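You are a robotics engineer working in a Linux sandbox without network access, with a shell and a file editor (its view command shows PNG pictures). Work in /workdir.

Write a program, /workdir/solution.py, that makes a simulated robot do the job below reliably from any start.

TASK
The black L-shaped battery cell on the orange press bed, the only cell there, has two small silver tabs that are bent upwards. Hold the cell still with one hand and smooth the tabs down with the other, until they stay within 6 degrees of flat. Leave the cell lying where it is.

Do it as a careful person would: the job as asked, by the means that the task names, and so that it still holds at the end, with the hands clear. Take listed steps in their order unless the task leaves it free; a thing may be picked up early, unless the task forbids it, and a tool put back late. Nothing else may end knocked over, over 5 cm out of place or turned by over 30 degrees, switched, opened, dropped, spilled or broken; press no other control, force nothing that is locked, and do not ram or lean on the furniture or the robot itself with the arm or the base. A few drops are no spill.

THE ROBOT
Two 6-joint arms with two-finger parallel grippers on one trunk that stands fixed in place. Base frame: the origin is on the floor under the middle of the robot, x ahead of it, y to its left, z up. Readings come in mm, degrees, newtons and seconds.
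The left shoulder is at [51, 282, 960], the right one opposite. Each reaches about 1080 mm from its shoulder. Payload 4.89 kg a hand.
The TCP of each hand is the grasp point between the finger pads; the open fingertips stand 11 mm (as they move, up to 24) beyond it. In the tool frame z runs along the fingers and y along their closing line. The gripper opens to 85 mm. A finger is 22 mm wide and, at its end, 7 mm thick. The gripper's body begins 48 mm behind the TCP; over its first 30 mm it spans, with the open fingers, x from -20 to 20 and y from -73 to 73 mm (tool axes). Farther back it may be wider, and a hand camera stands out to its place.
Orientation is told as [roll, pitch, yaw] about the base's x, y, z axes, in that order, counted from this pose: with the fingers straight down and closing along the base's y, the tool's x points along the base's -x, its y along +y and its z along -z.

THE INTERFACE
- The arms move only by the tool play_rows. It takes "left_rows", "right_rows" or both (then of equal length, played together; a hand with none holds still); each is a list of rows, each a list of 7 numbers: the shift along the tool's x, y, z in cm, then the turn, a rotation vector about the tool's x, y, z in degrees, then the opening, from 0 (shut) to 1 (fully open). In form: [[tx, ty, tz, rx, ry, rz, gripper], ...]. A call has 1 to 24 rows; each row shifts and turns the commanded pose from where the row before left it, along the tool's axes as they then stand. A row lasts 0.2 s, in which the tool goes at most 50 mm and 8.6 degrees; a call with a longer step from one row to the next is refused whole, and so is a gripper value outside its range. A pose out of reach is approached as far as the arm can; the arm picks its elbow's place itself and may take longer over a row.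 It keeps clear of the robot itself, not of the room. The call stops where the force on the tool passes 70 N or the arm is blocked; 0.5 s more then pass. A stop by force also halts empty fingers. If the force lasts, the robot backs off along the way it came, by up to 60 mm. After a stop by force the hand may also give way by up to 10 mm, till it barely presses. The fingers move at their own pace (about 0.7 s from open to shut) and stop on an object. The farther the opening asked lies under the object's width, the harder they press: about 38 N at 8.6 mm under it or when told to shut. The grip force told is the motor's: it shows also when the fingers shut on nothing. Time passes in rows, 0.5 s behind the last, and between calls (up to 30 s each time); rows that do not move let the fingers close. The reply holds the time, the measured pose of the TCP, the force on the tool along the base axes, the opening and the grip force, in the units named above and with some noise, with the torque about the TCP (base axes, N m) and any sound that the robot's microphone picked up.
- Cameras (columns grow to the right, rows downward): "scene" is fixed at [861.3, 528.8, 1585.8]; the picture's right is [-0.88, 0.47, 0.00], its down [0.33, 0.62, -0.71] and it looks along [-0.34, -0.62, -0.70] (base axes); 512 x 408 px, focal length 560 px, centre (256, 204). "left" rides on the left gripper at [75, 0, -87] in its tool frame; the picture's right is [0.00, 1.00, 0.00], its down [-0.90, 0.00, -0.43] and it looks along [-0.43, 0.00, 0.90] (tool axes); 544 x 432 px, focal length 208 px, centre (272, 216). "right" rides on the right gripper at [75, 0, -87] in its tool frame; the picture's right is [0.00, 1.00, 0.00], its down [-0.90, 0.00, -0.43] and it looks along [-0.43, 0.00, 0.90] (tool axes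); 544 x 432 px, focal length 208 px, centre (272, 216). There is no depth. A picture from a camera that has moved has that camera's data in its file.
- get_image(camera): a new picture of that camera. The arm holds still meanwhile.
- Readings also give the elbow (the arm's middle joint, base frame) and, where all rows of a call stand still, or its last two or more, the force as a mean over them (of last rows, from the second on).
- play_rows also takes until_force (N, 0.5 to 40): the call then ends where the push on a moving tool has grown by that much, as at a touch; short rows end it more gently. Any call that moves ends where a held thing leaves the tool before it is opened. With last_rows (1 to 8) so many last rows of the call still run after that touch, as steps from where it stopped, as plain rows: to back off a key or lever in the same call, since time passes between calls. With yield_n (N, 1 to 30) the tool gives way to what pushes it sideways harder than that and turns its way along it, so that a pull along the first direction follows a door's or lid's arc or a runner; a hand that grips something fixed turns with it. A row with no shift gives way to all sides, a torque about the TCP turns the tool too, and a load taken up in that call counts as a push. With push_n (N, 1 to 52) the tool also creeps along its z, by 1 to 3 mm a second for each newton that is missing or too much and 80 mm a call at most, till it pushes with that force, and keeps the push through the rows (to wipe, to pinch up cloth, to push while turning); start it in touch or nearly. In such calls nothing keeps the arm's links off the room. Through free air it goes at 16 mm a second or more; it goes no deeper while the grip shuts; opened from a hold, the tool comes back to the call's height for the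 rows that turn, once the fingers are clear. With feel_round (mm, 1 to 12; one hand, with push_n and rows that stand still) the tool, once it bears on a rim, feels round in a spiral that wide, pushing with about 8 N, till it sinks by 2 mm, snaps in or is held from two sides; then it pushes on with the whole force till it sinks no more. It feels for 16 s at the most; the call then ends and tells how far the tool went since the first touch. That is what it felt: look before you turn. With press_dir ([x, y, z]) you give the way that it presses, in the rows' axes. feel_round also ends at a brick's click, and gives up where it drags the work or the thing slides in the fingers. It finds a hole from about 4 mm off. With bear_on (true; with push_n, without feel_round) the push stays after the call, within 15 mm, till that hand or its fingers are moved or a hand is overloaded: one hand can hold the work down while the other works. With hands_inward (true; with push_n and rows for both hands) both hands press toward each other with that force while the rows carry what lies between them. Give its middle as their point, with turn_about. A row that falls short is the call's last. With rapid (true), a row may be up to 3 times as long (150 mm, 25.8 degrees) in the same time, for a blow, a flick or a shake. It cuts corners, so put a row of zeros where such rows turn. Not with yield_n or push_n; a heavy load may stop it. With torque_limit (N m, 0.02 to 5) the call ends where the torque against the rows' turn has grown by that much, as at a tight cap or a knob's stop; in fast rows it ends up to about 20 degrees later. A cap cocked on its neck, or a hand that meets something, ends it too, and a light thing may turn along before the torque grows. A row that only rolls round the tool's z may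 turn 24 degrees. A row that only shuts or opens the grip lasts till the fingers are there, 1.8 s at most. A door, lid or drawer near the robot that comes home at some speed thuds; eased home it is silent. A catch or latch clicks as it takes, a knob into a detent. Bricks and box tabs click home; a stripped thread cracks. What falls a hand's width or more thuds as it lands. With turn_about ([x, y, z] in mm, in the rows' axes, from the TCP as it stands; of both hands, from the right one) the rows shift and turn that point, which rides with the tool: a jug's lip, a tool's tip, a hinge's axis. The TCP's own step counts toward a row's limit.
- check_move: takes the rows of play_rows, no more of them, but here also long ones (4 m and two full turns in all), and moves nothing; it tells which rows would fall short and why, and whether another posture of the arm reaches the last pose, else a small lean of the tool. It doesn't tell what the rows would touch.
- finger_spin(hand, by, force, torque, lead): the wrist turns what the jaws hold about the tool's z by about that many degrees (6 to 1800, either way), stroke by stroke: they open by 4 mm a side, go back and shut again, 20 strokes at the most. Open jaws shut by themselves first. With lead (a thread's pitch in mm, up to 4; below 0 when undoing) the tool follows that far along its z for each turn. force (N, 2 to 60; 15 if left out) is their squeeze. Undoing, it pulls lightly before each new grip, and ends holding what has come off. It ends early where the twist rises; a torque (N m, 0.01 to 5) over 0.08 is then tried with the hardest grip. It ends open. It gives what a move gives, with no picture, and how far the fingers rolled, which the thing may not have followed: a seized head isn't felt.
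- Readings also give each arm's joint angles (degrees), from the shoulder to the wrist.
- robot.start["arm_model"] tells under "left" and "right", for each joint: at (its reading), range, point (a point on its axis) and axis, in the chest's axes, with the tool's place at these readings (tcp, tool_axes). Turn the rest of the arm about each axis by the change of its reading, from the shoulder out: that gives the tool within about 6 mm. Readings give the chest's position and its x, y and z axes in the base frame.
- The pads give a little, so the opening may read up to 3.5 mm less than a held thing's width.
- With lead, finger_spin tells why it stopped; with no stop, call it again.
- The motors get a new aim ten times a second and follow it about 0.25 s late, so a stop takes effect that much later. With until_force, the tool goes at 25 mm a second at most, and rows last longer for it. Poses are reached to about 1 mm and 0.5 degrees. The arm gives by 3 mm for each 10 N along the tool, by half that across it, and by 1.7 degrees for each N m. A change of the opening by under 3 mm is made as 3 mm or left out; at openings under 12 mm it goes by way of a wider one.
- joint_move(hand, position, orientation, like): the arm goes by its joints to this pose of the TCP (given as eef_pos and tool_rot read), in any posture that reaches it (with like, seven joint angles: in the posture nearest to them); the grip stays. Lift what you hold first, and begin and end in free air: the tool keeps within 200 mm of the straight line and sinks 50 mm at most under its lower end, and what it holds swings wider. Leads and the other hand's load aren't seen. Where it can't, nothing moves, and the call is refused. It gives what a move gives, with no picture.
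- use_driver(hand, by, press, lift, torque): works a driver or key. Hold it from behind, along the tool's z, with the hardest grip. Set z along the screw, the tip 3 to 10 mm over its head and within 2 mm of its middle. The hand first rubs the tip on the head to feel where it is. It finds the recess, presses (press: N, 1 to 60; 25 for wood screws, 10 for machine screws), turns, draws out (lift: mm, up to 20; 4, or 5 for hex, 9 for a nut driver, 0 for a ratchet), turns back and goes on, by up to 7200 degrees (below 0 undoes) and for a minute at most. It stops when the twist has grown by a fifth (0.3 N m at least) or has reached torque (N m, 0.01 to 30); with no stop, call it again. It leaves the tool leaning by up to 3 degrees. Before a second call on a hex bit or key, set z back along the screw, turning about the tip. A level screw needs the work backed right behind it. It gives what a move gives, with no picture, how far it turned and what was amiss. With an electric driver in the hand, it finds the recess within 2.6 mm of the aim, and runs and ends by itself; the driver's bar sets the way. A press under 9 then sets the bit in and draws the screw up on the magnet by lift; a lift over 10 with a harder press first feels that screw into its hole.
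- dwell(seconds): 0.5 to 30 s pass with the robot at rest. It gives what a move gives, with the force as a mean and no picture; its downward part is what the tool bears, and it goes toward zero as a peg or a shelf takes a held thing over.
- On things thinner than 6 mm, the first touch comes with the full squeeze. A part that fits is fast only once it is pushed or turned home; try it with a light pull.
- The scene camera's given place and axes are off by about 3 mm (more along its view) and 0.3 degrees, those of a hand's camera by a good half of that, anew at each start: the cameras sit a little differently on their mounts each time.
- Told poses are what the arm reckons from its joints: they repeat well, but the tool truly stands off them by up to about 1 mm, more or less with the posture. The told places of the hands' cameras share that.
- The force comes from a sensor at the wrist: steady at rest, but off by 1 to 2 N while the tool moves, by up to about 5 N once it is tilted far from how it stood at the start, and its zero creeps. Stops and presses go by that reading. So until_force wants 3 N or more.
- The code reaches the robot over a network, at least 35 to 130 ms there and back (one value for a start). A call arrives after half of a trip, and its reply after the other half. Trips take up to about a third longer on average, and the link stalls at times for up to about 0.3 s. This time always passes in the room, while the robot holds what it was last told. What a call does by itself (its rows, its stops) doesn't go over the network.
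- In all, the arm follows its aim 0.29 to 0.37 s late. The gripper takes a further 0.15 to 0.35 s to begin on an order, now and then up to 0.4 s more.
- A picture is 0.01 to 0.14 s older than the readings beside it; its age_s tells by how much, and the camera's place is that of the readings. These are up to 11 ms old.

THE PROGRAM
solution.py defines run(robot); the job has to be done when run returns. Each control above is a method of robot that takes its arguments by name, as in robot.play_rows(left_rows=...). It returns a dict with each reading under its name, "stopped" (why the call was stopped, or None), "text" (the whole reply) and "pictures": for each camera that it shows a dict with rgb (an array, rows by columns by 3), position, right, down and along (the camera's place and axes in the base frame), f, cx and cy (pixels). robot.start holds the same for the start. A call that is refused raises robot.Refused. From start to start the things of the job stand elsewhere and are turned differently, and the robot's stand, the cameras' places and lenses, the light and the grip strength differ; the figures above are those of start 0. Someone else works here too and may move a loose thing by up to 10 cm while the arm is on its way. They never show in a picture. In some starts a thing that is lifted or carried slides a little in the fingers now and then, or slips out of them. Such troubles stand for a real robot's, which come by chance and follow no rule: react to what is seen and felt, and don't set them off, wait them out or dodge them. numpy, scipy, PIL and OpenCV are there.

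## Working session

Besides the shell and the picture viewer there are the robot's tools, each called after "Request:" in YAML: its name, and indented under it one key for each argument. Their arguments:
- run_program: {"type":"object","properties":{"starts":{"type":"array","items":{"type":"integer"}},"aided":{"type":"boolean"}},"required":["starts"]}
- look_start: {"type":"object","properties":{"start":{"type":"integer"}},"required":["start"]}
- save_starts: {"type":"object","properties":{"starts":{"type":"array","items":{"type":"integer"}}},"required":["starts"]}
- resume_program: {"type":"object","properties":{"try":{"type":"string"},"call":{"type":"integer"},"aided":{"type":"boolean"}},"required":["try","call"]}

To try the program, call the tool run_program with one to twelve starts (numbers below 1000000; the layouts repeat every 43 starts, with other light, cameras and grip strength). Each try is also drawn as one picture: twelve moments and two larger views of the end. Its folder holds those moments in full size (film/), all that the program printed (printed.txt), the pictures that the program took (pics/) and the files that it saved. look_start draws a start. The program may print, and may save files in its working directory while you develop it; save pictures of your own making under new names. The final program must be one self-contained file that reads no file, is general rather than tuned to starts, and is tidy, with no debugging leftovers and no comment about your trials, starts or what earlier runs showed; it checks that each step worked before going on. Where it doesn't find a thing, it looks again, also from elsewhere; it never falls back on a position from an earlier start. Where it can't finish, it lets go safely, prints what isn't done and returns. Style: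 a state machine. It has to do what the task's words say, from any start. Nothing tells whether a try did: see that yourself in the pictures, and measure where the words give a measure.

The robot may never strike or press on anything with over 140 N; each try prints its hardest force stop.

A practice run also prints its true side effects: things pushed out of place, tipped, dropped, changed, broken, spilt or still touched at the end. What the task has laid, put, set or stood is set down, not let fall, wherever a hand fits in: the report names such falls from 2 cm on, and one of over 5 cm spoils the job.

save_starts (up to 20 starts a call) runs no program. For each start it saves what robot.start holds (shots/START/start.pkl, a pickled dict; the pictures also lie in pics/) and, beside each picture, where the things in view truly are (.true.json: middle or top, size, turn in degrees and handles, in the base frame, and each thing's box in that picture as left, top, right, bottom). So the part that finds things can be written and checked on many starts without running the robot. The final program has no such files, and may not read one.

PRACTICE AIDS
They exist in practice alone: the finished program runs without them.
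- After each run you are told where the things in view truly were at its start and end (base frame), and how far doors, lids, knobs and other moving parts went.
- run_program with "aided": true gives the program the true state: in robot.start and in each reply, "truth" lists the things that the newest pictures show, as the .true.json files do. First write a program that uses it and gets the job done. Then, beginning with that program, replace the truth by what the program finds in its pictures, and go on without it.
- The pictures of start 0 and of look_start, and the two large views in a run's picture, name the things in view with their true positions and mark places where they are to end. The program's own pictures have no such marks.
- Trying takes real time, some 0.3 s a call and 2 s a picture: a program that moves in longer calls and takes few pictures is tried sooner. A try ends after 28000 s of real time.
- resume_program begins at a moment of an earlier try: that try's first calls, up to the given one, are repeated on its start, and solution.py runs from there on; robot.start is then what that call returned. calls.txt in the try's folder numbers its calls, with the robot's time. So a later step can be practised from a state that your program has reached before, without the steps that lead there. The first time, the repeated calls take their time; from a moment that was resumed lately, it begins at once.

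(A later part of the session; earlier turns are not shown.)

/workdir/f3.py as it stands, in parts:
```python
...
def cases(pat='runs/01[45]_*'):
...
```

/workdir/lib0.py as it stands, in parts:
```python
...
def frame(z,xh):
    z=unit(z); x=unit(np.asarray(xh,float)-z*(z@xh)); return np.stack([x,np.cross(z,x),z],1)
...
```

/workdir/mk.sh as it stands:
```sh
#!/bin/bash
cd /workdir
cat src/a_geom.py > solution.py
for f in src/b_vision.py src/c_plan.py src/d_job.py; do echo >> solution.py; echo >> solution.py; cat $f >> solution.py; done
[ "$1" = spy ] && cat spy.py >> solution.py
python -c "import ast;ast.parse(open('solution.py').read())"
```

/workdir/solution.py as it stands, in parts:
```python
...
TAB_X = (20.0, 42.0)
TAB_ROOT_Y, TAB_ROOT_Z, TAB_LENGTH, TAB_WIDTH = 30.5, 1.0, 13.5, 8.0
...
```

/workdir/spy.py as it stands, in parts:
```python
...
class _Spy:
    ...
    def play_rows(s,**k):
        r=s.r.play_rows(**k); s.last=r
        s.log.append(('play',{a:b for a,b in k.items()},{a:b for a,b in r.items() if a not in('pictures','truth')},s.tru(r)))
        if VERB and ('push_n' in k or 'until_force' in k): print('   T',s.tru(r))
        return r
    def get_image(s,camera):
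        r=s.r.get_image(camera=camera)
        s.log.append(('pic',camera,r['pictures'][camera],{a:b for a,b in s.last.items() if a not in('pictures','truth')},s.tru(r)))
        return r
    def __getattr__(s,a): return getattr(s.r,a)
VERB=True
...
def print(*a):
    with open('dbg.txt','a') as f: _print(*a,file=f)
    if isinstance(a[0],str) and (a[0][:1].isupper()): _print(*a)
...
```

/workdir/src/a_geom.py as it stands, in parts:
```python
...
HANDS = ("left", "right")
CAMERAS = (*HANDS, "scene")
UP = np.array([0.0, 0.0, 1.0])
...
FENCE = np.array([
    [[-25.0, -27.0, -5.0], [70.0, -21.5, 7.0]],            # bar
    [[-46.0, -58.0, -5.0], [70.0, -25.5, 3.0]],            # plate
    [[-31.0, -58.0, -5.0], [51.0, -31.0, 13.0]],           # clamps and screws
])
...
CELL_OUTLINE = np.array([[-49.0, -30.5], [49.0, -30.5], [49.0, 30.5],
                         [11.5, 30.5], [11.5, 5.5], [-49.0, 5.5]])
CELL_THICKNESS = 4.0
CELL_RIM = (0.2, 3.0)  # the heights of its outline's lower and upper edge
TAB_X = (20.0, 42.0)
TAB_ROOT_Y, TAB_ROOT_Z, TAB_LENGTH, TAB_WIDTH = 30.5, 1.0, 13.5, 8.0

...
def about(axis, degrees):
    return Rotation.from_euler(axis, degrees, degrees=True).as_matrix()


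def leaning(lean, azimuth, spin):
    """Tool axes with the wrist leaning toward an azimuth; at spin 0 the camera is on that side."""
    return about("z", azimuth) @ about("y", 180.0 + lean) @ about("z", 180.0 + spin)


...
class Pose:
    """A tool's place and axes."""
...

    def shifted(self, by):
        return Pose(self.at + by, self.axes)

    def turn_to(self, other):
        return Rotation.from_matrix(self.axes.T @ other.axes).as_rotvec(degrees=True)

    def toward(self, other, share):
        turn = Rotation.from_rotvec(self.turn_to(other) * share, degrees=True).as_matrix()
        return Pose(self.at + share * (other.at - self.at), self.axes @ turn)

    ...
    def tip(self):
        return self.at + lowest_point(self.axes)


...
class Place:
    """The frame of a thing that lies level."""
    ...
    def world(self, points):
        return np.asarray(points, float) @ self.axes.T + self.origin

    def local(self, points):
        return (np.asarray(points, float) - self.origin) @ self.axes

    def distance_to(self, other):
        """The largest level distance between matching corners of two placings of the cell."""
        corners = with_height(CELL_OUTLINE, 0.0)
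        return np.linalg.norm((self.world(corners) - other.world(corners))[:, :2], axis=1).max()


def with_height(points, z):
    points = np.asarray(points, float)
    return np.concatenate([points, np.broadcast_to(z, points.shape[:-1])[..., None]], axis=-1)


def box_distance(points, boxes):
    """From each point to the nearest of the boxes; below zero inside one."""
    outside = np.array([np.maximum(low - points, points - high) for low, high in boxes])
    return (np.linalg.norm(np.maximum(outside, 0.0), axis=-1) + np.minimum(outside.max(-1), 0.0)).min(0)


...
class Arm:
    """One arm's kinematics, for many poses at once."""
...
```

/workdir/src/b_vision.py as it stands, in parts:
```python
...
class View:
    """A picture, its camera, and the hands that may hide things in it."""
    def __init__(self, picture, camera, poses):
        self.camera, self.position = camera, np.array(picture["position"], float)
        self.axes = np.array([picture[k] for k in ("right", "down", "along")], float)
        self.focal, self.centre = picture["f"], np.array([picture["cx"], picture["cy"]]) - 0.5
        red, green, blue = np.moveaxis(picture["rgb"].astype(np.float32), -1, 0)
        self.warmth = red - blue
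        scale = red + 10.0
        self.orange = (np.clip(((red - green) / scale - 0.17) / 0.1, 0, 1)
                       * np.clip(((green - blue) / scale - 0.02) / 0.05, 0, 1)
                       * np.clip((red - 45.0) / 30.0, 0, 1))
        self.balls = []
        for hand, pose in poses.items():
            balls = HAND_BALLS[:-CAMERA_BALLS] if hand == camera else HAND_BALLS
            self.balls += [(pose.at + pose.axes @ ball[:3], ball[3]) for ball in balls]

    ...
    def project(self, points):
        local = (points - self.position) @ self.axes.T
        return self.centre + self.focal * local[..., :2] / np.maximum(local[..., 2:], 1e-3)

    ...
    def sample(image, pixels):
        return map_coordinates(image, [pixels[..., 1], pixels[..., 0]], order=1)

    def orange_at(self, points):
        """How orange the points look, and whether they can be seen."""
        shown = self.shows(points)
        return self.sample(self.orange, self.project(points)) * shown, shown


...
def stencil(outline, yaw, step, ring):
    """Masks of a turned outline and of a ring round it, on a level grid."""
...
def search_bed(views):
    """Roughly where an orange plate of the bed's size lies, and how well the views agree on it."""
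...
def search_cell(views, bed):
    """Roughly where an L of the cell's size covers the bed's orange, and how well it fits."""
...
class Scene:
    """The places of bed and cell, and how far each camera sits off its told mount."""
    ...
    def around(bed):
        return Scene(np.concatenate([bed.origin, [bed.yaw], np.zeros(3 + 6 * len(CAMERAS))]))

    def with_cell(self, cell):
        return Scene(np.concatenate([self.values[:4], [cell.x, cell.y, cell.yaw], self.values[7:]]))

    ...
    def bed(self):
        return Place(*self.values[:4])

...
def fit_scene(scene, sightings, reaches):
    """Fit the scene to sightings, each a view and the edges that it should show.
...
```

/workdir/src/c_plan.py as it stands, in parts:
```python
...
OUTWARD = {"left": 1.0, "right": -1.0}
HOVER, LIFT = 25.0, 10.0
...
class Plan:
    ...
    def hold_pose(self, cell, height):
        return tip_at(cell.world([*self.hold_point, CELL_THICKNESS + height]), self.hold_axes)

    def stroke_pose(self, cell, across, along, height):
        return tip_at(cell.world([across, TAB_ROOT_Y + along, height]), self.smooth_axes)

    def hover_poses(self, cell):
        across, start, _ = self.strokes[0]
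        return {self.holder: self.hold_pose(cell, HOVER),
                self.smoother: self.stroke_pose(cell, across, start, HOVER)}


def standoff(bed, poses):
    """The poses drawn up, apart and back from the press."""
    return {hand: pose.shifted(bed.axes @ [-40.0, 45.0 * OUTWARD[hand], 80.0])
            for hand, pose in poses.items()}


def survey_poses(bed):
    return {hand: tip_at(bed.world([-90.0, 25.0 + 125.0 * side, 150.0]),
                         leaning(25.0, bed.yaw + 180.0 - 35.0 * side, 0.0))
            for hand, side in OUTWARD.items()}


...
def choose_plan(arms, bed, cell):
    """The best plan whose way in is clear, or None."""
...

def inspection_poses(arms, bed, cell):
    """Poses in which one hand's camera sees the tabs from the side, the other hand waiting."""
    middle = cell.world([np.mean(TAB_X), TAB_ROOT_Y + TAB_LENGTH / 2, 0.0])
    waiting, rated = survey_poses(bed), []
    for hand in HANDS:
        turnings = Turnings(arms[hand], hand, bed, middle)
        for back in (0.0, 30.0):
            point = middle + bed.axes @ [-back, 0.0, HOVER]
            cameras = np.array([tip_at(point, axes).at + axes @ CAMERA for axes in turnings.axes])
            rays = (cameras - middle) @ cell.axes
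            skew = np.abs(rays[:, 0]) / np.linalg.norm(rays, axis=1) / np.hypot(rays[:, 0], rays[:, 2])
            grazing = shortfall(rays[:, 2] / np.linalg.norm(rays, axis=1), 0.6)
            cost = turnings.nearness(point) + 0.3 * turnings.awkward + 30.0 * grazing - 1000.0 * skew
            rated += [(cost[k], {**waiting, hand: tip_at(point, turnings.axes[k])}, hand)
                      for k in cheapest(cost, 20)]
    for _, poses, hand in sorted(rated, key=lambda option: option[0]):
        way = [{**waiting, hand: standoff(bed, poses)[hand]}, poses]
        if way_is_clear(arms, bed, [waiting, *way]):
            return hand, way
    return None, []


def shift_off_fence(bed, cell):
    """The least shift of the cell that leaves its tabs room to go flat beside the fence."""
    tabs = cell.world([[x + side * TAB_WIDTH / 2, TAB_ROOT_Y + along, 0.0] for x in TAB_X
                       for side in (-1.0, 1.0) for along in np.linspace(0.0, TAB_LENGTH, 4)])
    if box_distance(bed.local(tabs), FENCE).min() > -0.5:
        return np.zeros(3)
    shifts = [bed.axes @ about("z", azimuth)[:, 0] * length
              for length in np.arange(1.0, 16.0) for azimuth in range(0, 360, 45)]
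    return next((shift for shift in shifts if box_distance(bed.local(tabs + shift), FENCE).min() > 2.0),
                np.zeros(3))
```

View /workdir/v/a.png

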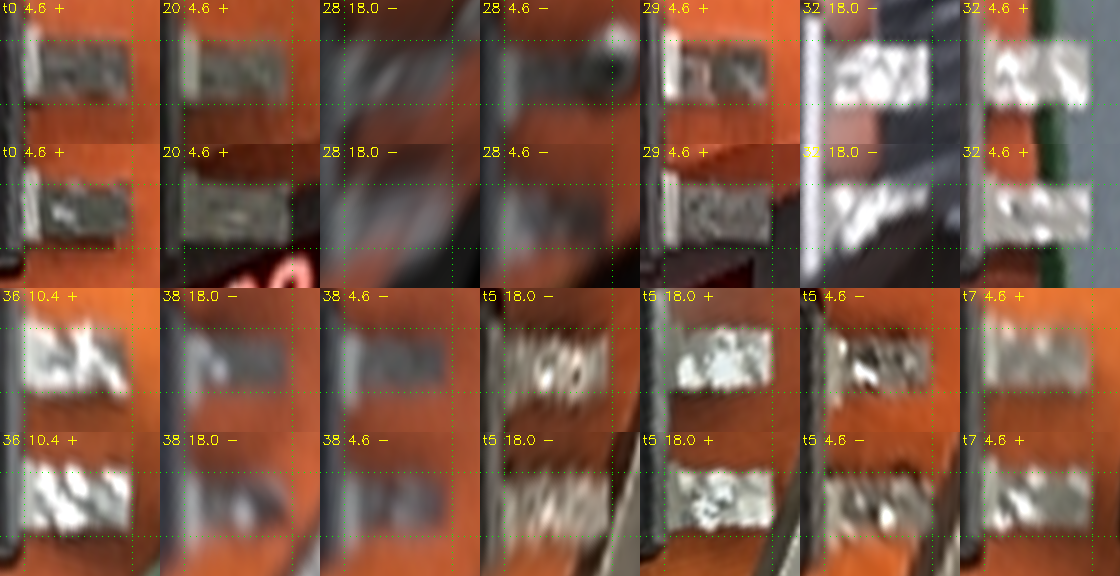

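```bash
cd /workdir; cat > f5.py <<'E'
from f3 import *
import sys
def est(v,c,p,d=1.0,W=3.5,pen=0.1,lum=0.0,z0=1.0,s0=3.0,s1=12.0,pw=1.0,xs=TAB_X):
    rgb=p['rgb'].astype(np.float32); r,g,b=np.moveaxis(rgb,-1,0)
    F=[r-b,g-(r+b)/2,lum*(r+g+b)/3]
    A=np.radians(np.arange(-6,26,.25))[:,None,None,None]; D=np.arange(-1,1.01,.1)[None,:,None,None]; S=np.arange(s0,s1+.01,.75)[None,None,:,None]
    E=np.array([x+sd*W for x in xs for sd in(-1,1)])
    def col(o):
        P=np.stack(np.broadcast_arrays(E+D+o,TAB_ROOT_Y+S*np.cos(A),z0+S*np.sin(A)),-1); px=v.project(c.world(P))
        return np.stack([v.sample(f,px) for f in F],-1)
    con=np.linalg.norm(col(d)-col(-d),axis=-1)**pw
    sc=con.mean((2,3))**(1/pw)*(1-pen*D[:,:,0,0]**2)
    i,j=np.unravel_index(sc.argmax(),sc.shape)
    return np.degrees(A.ravel()[i]),D.ravel()[j],sc[i,j]
if __name__=='__main__':
  C=cases(sys.argv[1] if len(sys.argv)>1 else 'runs/01[45]_*'); tr=np.array([x[3] for x in C]); print(tr); I=np.array([x[-1] for x in C])
  for kw in [{},dict(pen=0),dict(pen=0.3),dict(pen=1),dict(d=.7),dict(d=1.4),dict(lum=.5),dict(pw=.5),dict(pw=2),dict(W=3.75),dict(s0=2),dict(z0=1.3),dict(z0=.7)]:
    e=np.array([est(x[1],x[2],x[4],**kw) for x in C]); er=e[:,0]-tr
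    print(kw,er if len(C)<16 else '','insp mean %.2f sd %.2f max %.1f'%(er[I].mean(),er[I].std(),np.abs(er[I]).max()))
    if not kw: print('   shift',e[:,1],'con',e[:,2].round())
E
OMP_NUM_THREADS=1 python f5.py
```

```text
[ 4.6  4.6 18.   4.6  4.6 18.   4.6 10.4 18.   4.6 18.  18.   4.6  4.6]
{} [ 1.9  0.7 -1.   1.2  0.7  2.   0.4  1.3  0.5  1.4  2.   3.   0.9  1.7] insp mean 1.12 sd 0.47 max 1.9
   shift [-0.1 -0.  -0.   0.1 -0.  -0.2 -0.  -0.1  0.1 -0.  -0.  -0.1  0.1 -0.1] con [62. 31. 15. 29. 43. 12. 24. 50. 44. 44. 19. 54. 53. 50.]
{'pen': 0} [-0.9  0.4 -0.2  0.4  0.7  7.8  1.4  0.1 -1.2 -0.6  2.   0.5 -0.6 -0.1] insp mean 0.09 sd 0.67 max 1.4
{'pen': 0.3} [ 2.4  0.7 -1.   1.7  0.7  1.2  0.4  1.6  1.   1.4  2.   3.   1.4  2.2] insp mean 1.37 sd 0.65 max 2.4
{'pen': 1} [ 2.4  0.7 -1.   1.7  0.7  0.5  0.4  1.6  1.   1.4  2.   4.   1.4  2.2] insp mean 1.37 sd 0.65 max 2.4
{'d': 0.7} [ 1.4  1.2 -1.2  1.4  0.7  2.   0.2  1.1  0.5  1.2  2.   2.2  0.9  1.7] insp mean 1.06 sd 0.42 max 1.7
{'d': 1.4} [ 0.9  0.4 -1.   0.9 -0.1  2.5 -0.1  1.6  0.5  1.4  1.8  2.8  0.9  1.7] insp mean 0.84 sd 0.63 max 1.7
{'lum': 0.5} [2.2 0.4 0.5 1.4 0.9 1.2 0.2 2.1 0.5 0.9 2.  3.2 1.2 1.7] insp mean 1.20 sd 0.66 max 2.2
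{'pw': 0.5} [ 1.9  0.7 -1.5  1.2  0.7  2.   0.7  0.8  0.5  1.4  1.8  3.   0.7  1.7] insp mean 1.06 sd 0.46 max 1.9
{'pw': 2} [ 1.9  0.9 -0.5  1.4  0.7  3.8  1.4  1.6  1.   1.4  2.   3.5  1.2  1.9] insp mean 1.37 sd 0.40 max 1.9
{'W': 3.75} [ 1.4  0.2 -1.2  1.2  0.2  2.5  0.4  0.6  1.   0.9  2.   2.2  0.7  1.4] insp mean 0.76 sd 0.46 max 1.4
{'s0': 2} [ 1.9  0.4 -1.   1.2  0.7  1.2 -0.3  1.6  0.5  0.9  2.   3.2  1.2  1.7] insp mean 1.01 sd 0.66 max 1.9
{'z0': 1.3} [ 0.7 -0.6 -2.5 -0.3 -0.9  0.5 -1.8 -0.2 -1.  -0.6  0.2  1.2 -0.9  0.2] insp mean -0.49 sd 0.66 max 1.8
{'z0': 0.7} [3.7 2.2 0.8 3.2 2.2 5.2 2.4 3.1 2.5 3.2 3.5 4.  2.9 3.9] insp mean 2.95 sd 0.58 max 3.9
```

```bash
cd /workdir; cat >> src/b_vision.py <<'E'


def bare_share(views, cell):
    """The share of the cell's top at which the views show the bed instead."""
    inside, _ = stencil(CELL_OUTLINE, 0.0, 2.0, 2.0)
    inside = cv2.erode(inside, np.ones((5, 5), np.uint8))
    points = cell.world(with_height(2.0 * (np.argwhere(inside) - len(inside) // 2), CELL_RIM[1]))
    orange, shown = np.sum([view.orange_at(points) for view in views], (0, 2))
    return orange / max(shown, 1.0)


def tab_angle(view, cell):
    """The rise at which the tabs' side edges best match a picture, and their contrast there."""
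    rises, slips = np.arange(-6.0, 26.0, 0.25), np.arange(-1.0, 1.01, 0.1)
    sides = [x + side * TAB_WIDTH / 2 for x in TAB_X for side in (-1.0, 1.0)]
    rise, slip, along, across = np.meshgrid(np.radians(rises), slips, np.arange(3.0, 12.1, 0.75), sides,
                                            indexing="ij")

    def colour(beside):
        pixels = view.project(cell.world(np.stack([across + slip + beside, TAB_ROOT_Y + along * np.cos(rise),
                                                   TAB_ROOT_Z + along * np.sin(rise)], -1)))
        return np.array([view.sample(image, pixels) for image in (view.warmth, view.greenness)])

    contrast = np.linalg.norm(colour(0.9) - colour(-0.9), axis=0).mean((2, 3)) * (1.0 - 0.1 * slips ** 2)
    return rises[contrast.max(1).argmax()], contrast.max()
E
python - <<'E'
g=open('/workdir/src/a_geom.py').read()
g=g.replace("30.5, 1.0, 13.5, 8.0","30.5, 1.2, 13.5, 7.2")
open('/workdir/src/a_geom.py','w').write(g)
v=open('/workdir/src/b_vision.py').read()
v=v.replace("self.warmth = red - blue\n","self.warmth, self.greenness = red - blue, green - (red + blue) / 2\n")
open('/workdir/src/b_vision.py','w').write(v)
p=open('/workdir/src/c_plan.py').read()
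a=p.index("def shift_off_fence")
p=p[:a]+'''def shift_off_fence(bed, cell, least_gap):
    """The shortest shift that frees the tabs, if they come nearer to the fence than the least gap."""
    tabs = cell.world([[x + side * TAB_WIDTH / 2, TAB_ROOT_Y + along, 0.0] for x in TAB_X
                       for side in (-1.0, 1.0) for along in np.linspace(0.0, TAB_LENGTH, 7)])
    shifts = [bed.axes @ about("z", azimuth)[:, 0] * length
              for length in np.arange(0.0, 25.0, 0.5) for azimuth in range(0, 360, 45)]
    gaps = box_distance(bed.local(tabs + np.array(shifts)[:, None]), FENCE).min(1)
    return shifts[0 if gaps[0] > least_gap else np.argmax(gaps > least_gap + 1.5)]
'''
p=p.replace("def inspection_poses(arms, bed, cell):\n    \"\"\"Poses in which one hand's camera sees the tabs from the side, the other hand waiting.\"\"\"","def inspection_way(arms, bed, cell):\n    \"\"\"A hand, and the stations that bring its camera to see the tabs from the side.\"\"\"")
open('/workdir/src/c_plan.py','w').write(p)
E
cat > src/d_job.py <<'E'
# ---------------------------------------------------------------- motion

TOUCH_FORCE = 4.0


class Trouble(Exception):
    """A step didn't work."""


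class Hands:
    """The two shut hands, moved by poses in the base frame."""

    def __init__(self, robot):
        self.robot, self.reading = robot, robot.start
        self.unloaded = dict.fromkeys(HANDS, 0.0)

    def pose(self, hand):
        axes = about("xyz", self.reading[f"{hand}_tool_rot"]) @ np.diag([-1.0, 1.0, -1.0])
        return Pose(np.array(self.reading[f"{hand}_eef_pos"], float), axes)

    def load(self, hand):
        """How hard a hand presses down."""
        return self.reading[f"{hand}_force"][2] - self.unloaded[hand]

    def views(self, cameras):
        poses = {hand: self.pose(hand) for hand in HANDS}
        return [View(self.robot.get_image(camera=camera)["pictures"][camera], camera, poses)
                for camera in cameras]

    def rows(self, hand, goal, count):
        start = self.pose(hand)
        step, turn = (goal.at - start.at) / count / 10.0, start.turn_to(goal) / count
        return [[*(step @ start.toward(goal, k / count).axes).tolist(), *turn.tolist(), 0.0]
                for k in range(count)]

    def play(self, goals, step, **options):
        """Go straight to the goals by at most step mm a row; gives why it stopped, or None."""
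        count = int(np.ceil(max(max(np.linalg.norm(goal.at - self.pose(hand).at) / step,
                                    np.linalg.norm(self.pose(hand).turn_to(goal)) / 7.0, 1.0)
                                for hand, goal in goals.items())))
        rows = {f"{hand}_rows": self.rows(hand, goal, count) for hand, goal in goals.items()}
        for first in range(0, count, 24):
            self.reading = self.robot.play_rows(
                **{name: some[first:first + 24] for name, some in rows.items()}, **options)
            if self.reading["stopped"]:
                return self.reading["stopped"]
        return None

    def move(self, goals, step):
        """Go through free air, and check the arrival."""
        for _ in range(3):
            stopped = self.play(goals, step)
            if stopped:
                raise Trouble(f"a move was stopped: {stopped}")
            if all(np.linalg.norm(goal.at - self.pose(hand).at) < 1.5
                   and np.linalg.norm(self.pose(hand).turn_to(goal)) < 1.5 for hand, goal in goals.items()):
                return
        raise Trouble("a hand didn't reach its pose")

    def touch(self, hand, depth):
        """Sink from free air until the fingertips meet something."""
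        self.reading = self.robot.dwell(seconds=0.5)
        self.unloaded[hand] = self.reading[f"{hand}_force"][2]
        if not self.play({hand: self.pose(hand).shifted(-depth * UP)}, 1.2, until_force=TOUCH_FORCE):
            raise Trouble(f"the {hand} hand felt nothing under it")

    def press(self, hand, force, slide=np.zeros(3), **options):
        """Build up a downward force, keep it while sliding, and let it settle."""
        pose = self.pose(hand)
        rest = self.rows(hand, pose, 3)
        rows = rest + self.rows(hand, pose.shifted(slide), 8) + rest
        self.reading = self.robot.play_rows(**{f"{hand}_rows": rows}, press_dir=(-UP @ pose.axes).tolist(),
                                            push_n=max(force + self.unloaded[hand], 1.0), **options)
        if self.reading["stopped"]:
            raise Trouble(f"a press was stopped: {self.reading['stopped']}")


# ---------------------------------------------------------------- the job

FLAT = 6.0
HOLD_FORCE = 12.0
MOST_SURVEYS = 9
# Where the hands look for the bed from: x, y off the middle, z, lean, and swing to the side.
LOOKOUTS = ((400.0, 220.0, 1150.0, 30.0, 0.0), (400.0, 260.0, 1250.0, 20.0, 25.0),
            (400.0, 220.0, 1250.0, 35.0, -30.0), (330.0, 220.0, 1200.0, 5.0, 0.0))
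# Shifts of the survey poses, for looking for the cell again from elsewhere.
SURVEY_SHIFTS = ((0.0, 0.0, 0.0), (30.0, -70.0, 50.0), (-40.0, 50.0, 20.0))


@dataclass(frozen=True)
class Round:
    """How one go at the tabs is made: the stroke's force and sideways aim, and the gap to the fence."""
    force: float
    aside: float
    fence_gap: float


ROUNDS = (Round(4.0, 0.0, -0.5), Round(6.0, 2.0, 1.0), Round(6.0, -2.0, 2.5))


class State(Enum):
    FIND_BED = auto()
    SURVEY = auto()
    APPROACH = auto()
    HOLD = auto()
    MAKE_ROOM = auto()
    SMOOTH = auto()
    INSPECT = auto()
    DONE = auto()
    GIVE_UP = auto()


def lookout_poses(x, y, z, lean, swing):
    return {hand: Pose(np.array([x, y * side, z]), leaning(lean, 180.0 - swing * side, 0.0))
            for hand, side in OUTWARD.items()}


class Job:
    """Each state's method does its step, checks it, and gives the next state."""

    def __init__(self, robot):
        self.hands, self.refused = Hands(robot), robot.Refused
        self.arms = {hand: Arm(robot.start, hand) for hand in HANDS}
        self.scene = self.plan = self.bed_level = None
        self.bed_views = []
        self.way_in = []  # the stations that the hands went through beyond the survey poses
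        self.lookouts, self.rounds = list(LOOKOUTS), list(ROUNDS)
        self.surveys = self.misses = 0
        self.report = ""

    def run(self):
        steps = {State.FIND_BED: self.find_bed, State.SURVEY: self.survey, State.APPROACH: self.approach,
                 State.HOLD: self.hold, State.MAKE_ROOM: self.make_room, State.SMOOTH: self.smooth,
                 State.INSPECT: self.inspect}
        state = State.FIND_BED
        while state in steps:
            try:
                state = steps[state]()
            except (Trouble, self.refused) as trouble:
                self.report = str(trouble)
                print(f"{state.name}: {trouble}")
                state = State.SURVEY if self.scene else State.FIND_BED
        try:
            self.withdraw()
        except (Trouble, self.refused) as trouble:
            print(f"Not done: drawing the hands back, as {trouble}.")
        print(f"Done: {self.report}." if state is State.DONE else f"Not done: flattening the tabs, as {self.report}.")

    # The states.

    def find_bed(self):
        """Look for the bed from the next lookout."""
        if not self.lookouts:
            return State.GIVE_UP
        self.scene = None
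        self.hands.move(lookout_poses(*self.lookouts.pop(0)), 30.0)
        self.bed_views = self.hands.views(CAMERAS)
        rough, agreement = search_bed(self.bed_views)
        scene, counts = fit_scene(Scene.around(rough), self.bed_sightings(), (16, 10, 5, 3, 2))
        print('bed', scene.bed, agreement, counts.tolist())
        if agreement < 0.5 or agreeing_share(counts) < 0.35:
            raise Trouble("the orange bed wasn't found")
        self.scene = scene
        return State.SURVEY

    def survey(self):
        """Measure the bed and the cell from close by, and plan both hands' work."""
        self.surveys += 1
        if self.surveys > MOST_SURVEYS or not self.rounds:
            return State.GIVE_UP
        self.withdraw()
        if self.misses == len(SURVEY_SHIFTS):
            self.misses = 0
            return State.FIND_BED
        if self.misses:
            shift = self.scene.bed.axes @ SURVEY_SHIFTS[self.misses]
            self.advance({hand: self.hands.pose(hand).shifted(shift) for hand in HANDS}, 30.0)
        self.misses += 1
        views = self.hands.views(CAMERAS)
        self.scene, _ = fit_scene(self.scene, self.bed_sightings(views), (8, 4, 2))
        rough, score = search_cell([self.scene.corrected(view) for view in views], self.scene.bed)
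        print('survey', self.scene.bed, rough, score)
        self.measure(views, rough, 12.0, "the cell wasn't found on the bed")
        self.misses = 0
        self.plan = choose_plan(self.arms, self.scene.bed, self.scene.cell.shifted(self.shift_needed()))
        if self.plan is None:
            self.report = "there is no room for both hands at the cell"
            return State.GIVE_UP
        self.withdraw()
        return State.APPROACH

    def approach(self):
        """Bring both hands over the cell, making sure on the way that it still lies there."""
        self.advance(standoff(self.scene.bed, self.plan.hover_poses(self.scene.cell)), 30.0)
        self.confirm(HANDS, self.scene.cell)
        self.advance(self.plan.hover_poses(self.scene.cell), 15.0)
        self.confirm(HANDS, self.scene.cell)
        return State.HOLD

    def hold(self):
        """Pin the cell to the bed."""
        holder, cell = self.plan.holder, self.scene.cell
        self.hands.move({holder: self.plan.hold_pose(cell, 6.0)}, 8.0)
        self.hands.touch(holder, 14.0)
        self.bed_level = self.hands.pose(holder).tip[2] - CELL_THICKNESS
        print('hold touch', self.bed_level, self.hands.unloaded)
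        if abs(self.bed_level - cell.z) > 4.0:
            raise Trouble("the holding hand didn't meet the cell's top")
        self.hands.press(holder, HOLD_FORCE, bear_on=True)
        self.check_hold()
        self.confirm(HANDS, cell)
        return State.MAKE_ROOM if self.shift_needed().any() else State.SMOOTH

    def make_room(self):
        """A tab that lies over the fence can't go flat: ease the cell just far enough off it."""
        shift = self.shift_needed()
        print(f"A tab lies over the fence; easing the cell off it by {np.linalg.norm(shift):.0f} mm.")
        self.hands.press(self.plan.holder, HOLD_FORCE, shift, bear_on=True)
        self.check_hold()
        self.confirm(HANDS, self.scene.cell.shifted(shift))
        return State.SMOOTH

    def smooth(self):
        """Stroke each tab from root to tip against the bed."""
        smoother, cell, manner = self.plan.smoother, self.scene.cell, self.rounds.pop(0)
        heights = []
        for across, start, end in self.plan.strokes:
            for height in (LIFT, 6.0):
                self.hands.move({smoother: self.plan.stroke_pose(cell, across + manner.aside, start, height)}, 8.0)
            self.hands.touch(smoother, 14.0)
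            print('touch', cell.local(self.hands.pose(smoother).tip).round(1), self.hands.unloaded[smoother])
            self.hands.press(smoother, manner.force, (end - start) * cell.axes[:, 1])
            heights.append(self.hands.pose(smoother).tip[2] - self.bed_level)
            print('stroke', cell.local(self.hands.pose(smoother).tip).round(1), heights[-1], self.hands.reading[smoother+'_force'])
            self.lift(smoother)
            self.check_hold()
        if min(heights) > CELL_THICKNESS - 0.5:
            raise Trouble("the strokes didn't get down to the bed")
        return State.INSPECT

    def inspect(self):
        """Let go, and see from the side whether the tabs stay flat."""
        self.withdraw()
        hand, way = inspection_way(self.arms, self.scene.bed, self.scene.cell)
        for poses in way:
            self.advance(poses, 20.0)
        views = self.confirm(HANDS, self.scene.cell)
        angle, contrast = max((tab_angle(view, self.scene.cell) for view in views if hand in (view.camera, None)),
                              key=lambda measured: measured[1])
        print('angle', angle, contrast)
        if contrast < 8.0:
            raise Trouble("the tabs couldn't be seen well enough to tell")
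        if angle > FLAT:
            raise Trouble(f"the tabs still rise by {angle:.1f} degrees")
        self.report = f"the tabs stay at {angle:.1f} degrees"
        return State.DONE

    # Looking.

    def bed_sightings(self, views=()):
        return [(view, bed_edges) for view in (*self.bed_views, *views)]

    def measure(self, views, expected, tolerance, complaint):
        """Fit bed and cell to new views, and check that the cell lies about where it is expected."""
        sightings = self.bed_sightings(views) + [(view, cell_edges) for view in views]
        scene, counts = fit_scene(self.scene.with_cell(expected), sightings, (6, 3, 2, 2))
        corrected = [scene.corrected(view) for view in views]
        print('measure', scene.cell, counts[-len(views):].tolist(), round(bare_share(corrected, scene.cell),3), round(scene.cell.distance_to(expected),1))
        if (agreeing_share(counts[-len(views):]) < 0.5 or bare_share(corrected, scene.cell) > 0.04
                or scene.cell.distance_to(expected) > tolerance):
            raise Trouble(complaint)
        self.scene, self.bed_views = scene, (self.bed_views + views)[-12:]
        return corrected

    def confirm(self, cameras, expected):
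        return self.measure(self.hands.views(cameras), expected, 6.0, "the cell is no longer where it was")

    def shift_needed(self):
        return shift_off_fence(self.scene.bed, self.scene.cell, self.rounds[0].fence_gap)

    # Moving and feeling.

    def check_hold(self):
        print('hold', self.hands.load(self.plan.holder))
        if self.hands.load(self.plan.holder) < HOLD_FORCE / 2:
            raise Trouble("the holding hand lost its pressure on the cell")

    def advance(self, poses, step):
        self.way_in.append({hand: self.hands.pose(hand) for hand in HANDS})
        self.hands.move(poses, step)

    def lift(self, hand):
        """Raise a hand straight up, if it is down at the cell."""
        if self.hands.pose(hand).tip[2] < self.scene.bed.z + LIFT:
            self.hands.play({hand: self.hands.pose(hand).shifted((LIFT + 4.0) * UP)}, 5.0)

    def withdraw(self):
        """Lift off, the smoothing hand first, and go back the way the hands came."""
        if self.scene is None:
            return
        if self.plan:
            self.lift(self.plan.smoother)
            self.lift(self.plan.holder)
        while self.way_in:
            self.hands.move(self.way_in[-1], 20.0)
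            self.way_in.pop()
        self.hands.move(survey_poses(self.scene.bed), 30.0)


def run(robot):
    Job(robot).run()
E
python - <<'E'
g=open('/workdir/src/a_geom.py').read()
g=g.replace('''    def distance_to(self, other):''','''    def shifted(self, by):
        return Place(*(self.origin + by), self.yaw)

    def distance_to(self, other):''')
open('/workdir/src/a_geom.py','w').write(g)
v=open('/workdir/src/b_vision.py').read()
v=v.replace('''def bare_share(''','''def agreeing_share(counts):
    agreeing, in_view = counts.sum(0)
    return agreeing / max(in_view, 60)


def bare_share(''')
open('/workdir/src/b_vision.py','w').write(v)
s=open('/workdir/spy.py').read()
s=s.replace("    def __getattr__","    def dwell(s,**k):\n        r=s.r.dwell(**k); s.last=r; return r\n    def __getattr__")
open('/workdir/spy.py','w').write(s)
E
cat > dg.py <<'E'
import sys,re,glob
for d in sorted(glob.glob('runs/'+sys.argv[1]+'_*')):
    t=open(d+'/dbg.txt').read()
    t=re.sub(r'(\d\.\d\d)\d+',r'\1',t).replace('np.float64','')
    if len(sys.argv)>2: t='\n'.join(l for l in t.split('\n') if re.search(sys.argv[2],l))
    print('==',d[5:],t.replace('\n',' | '))
E
./mk.sh spy
```

```text
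(no output)
```

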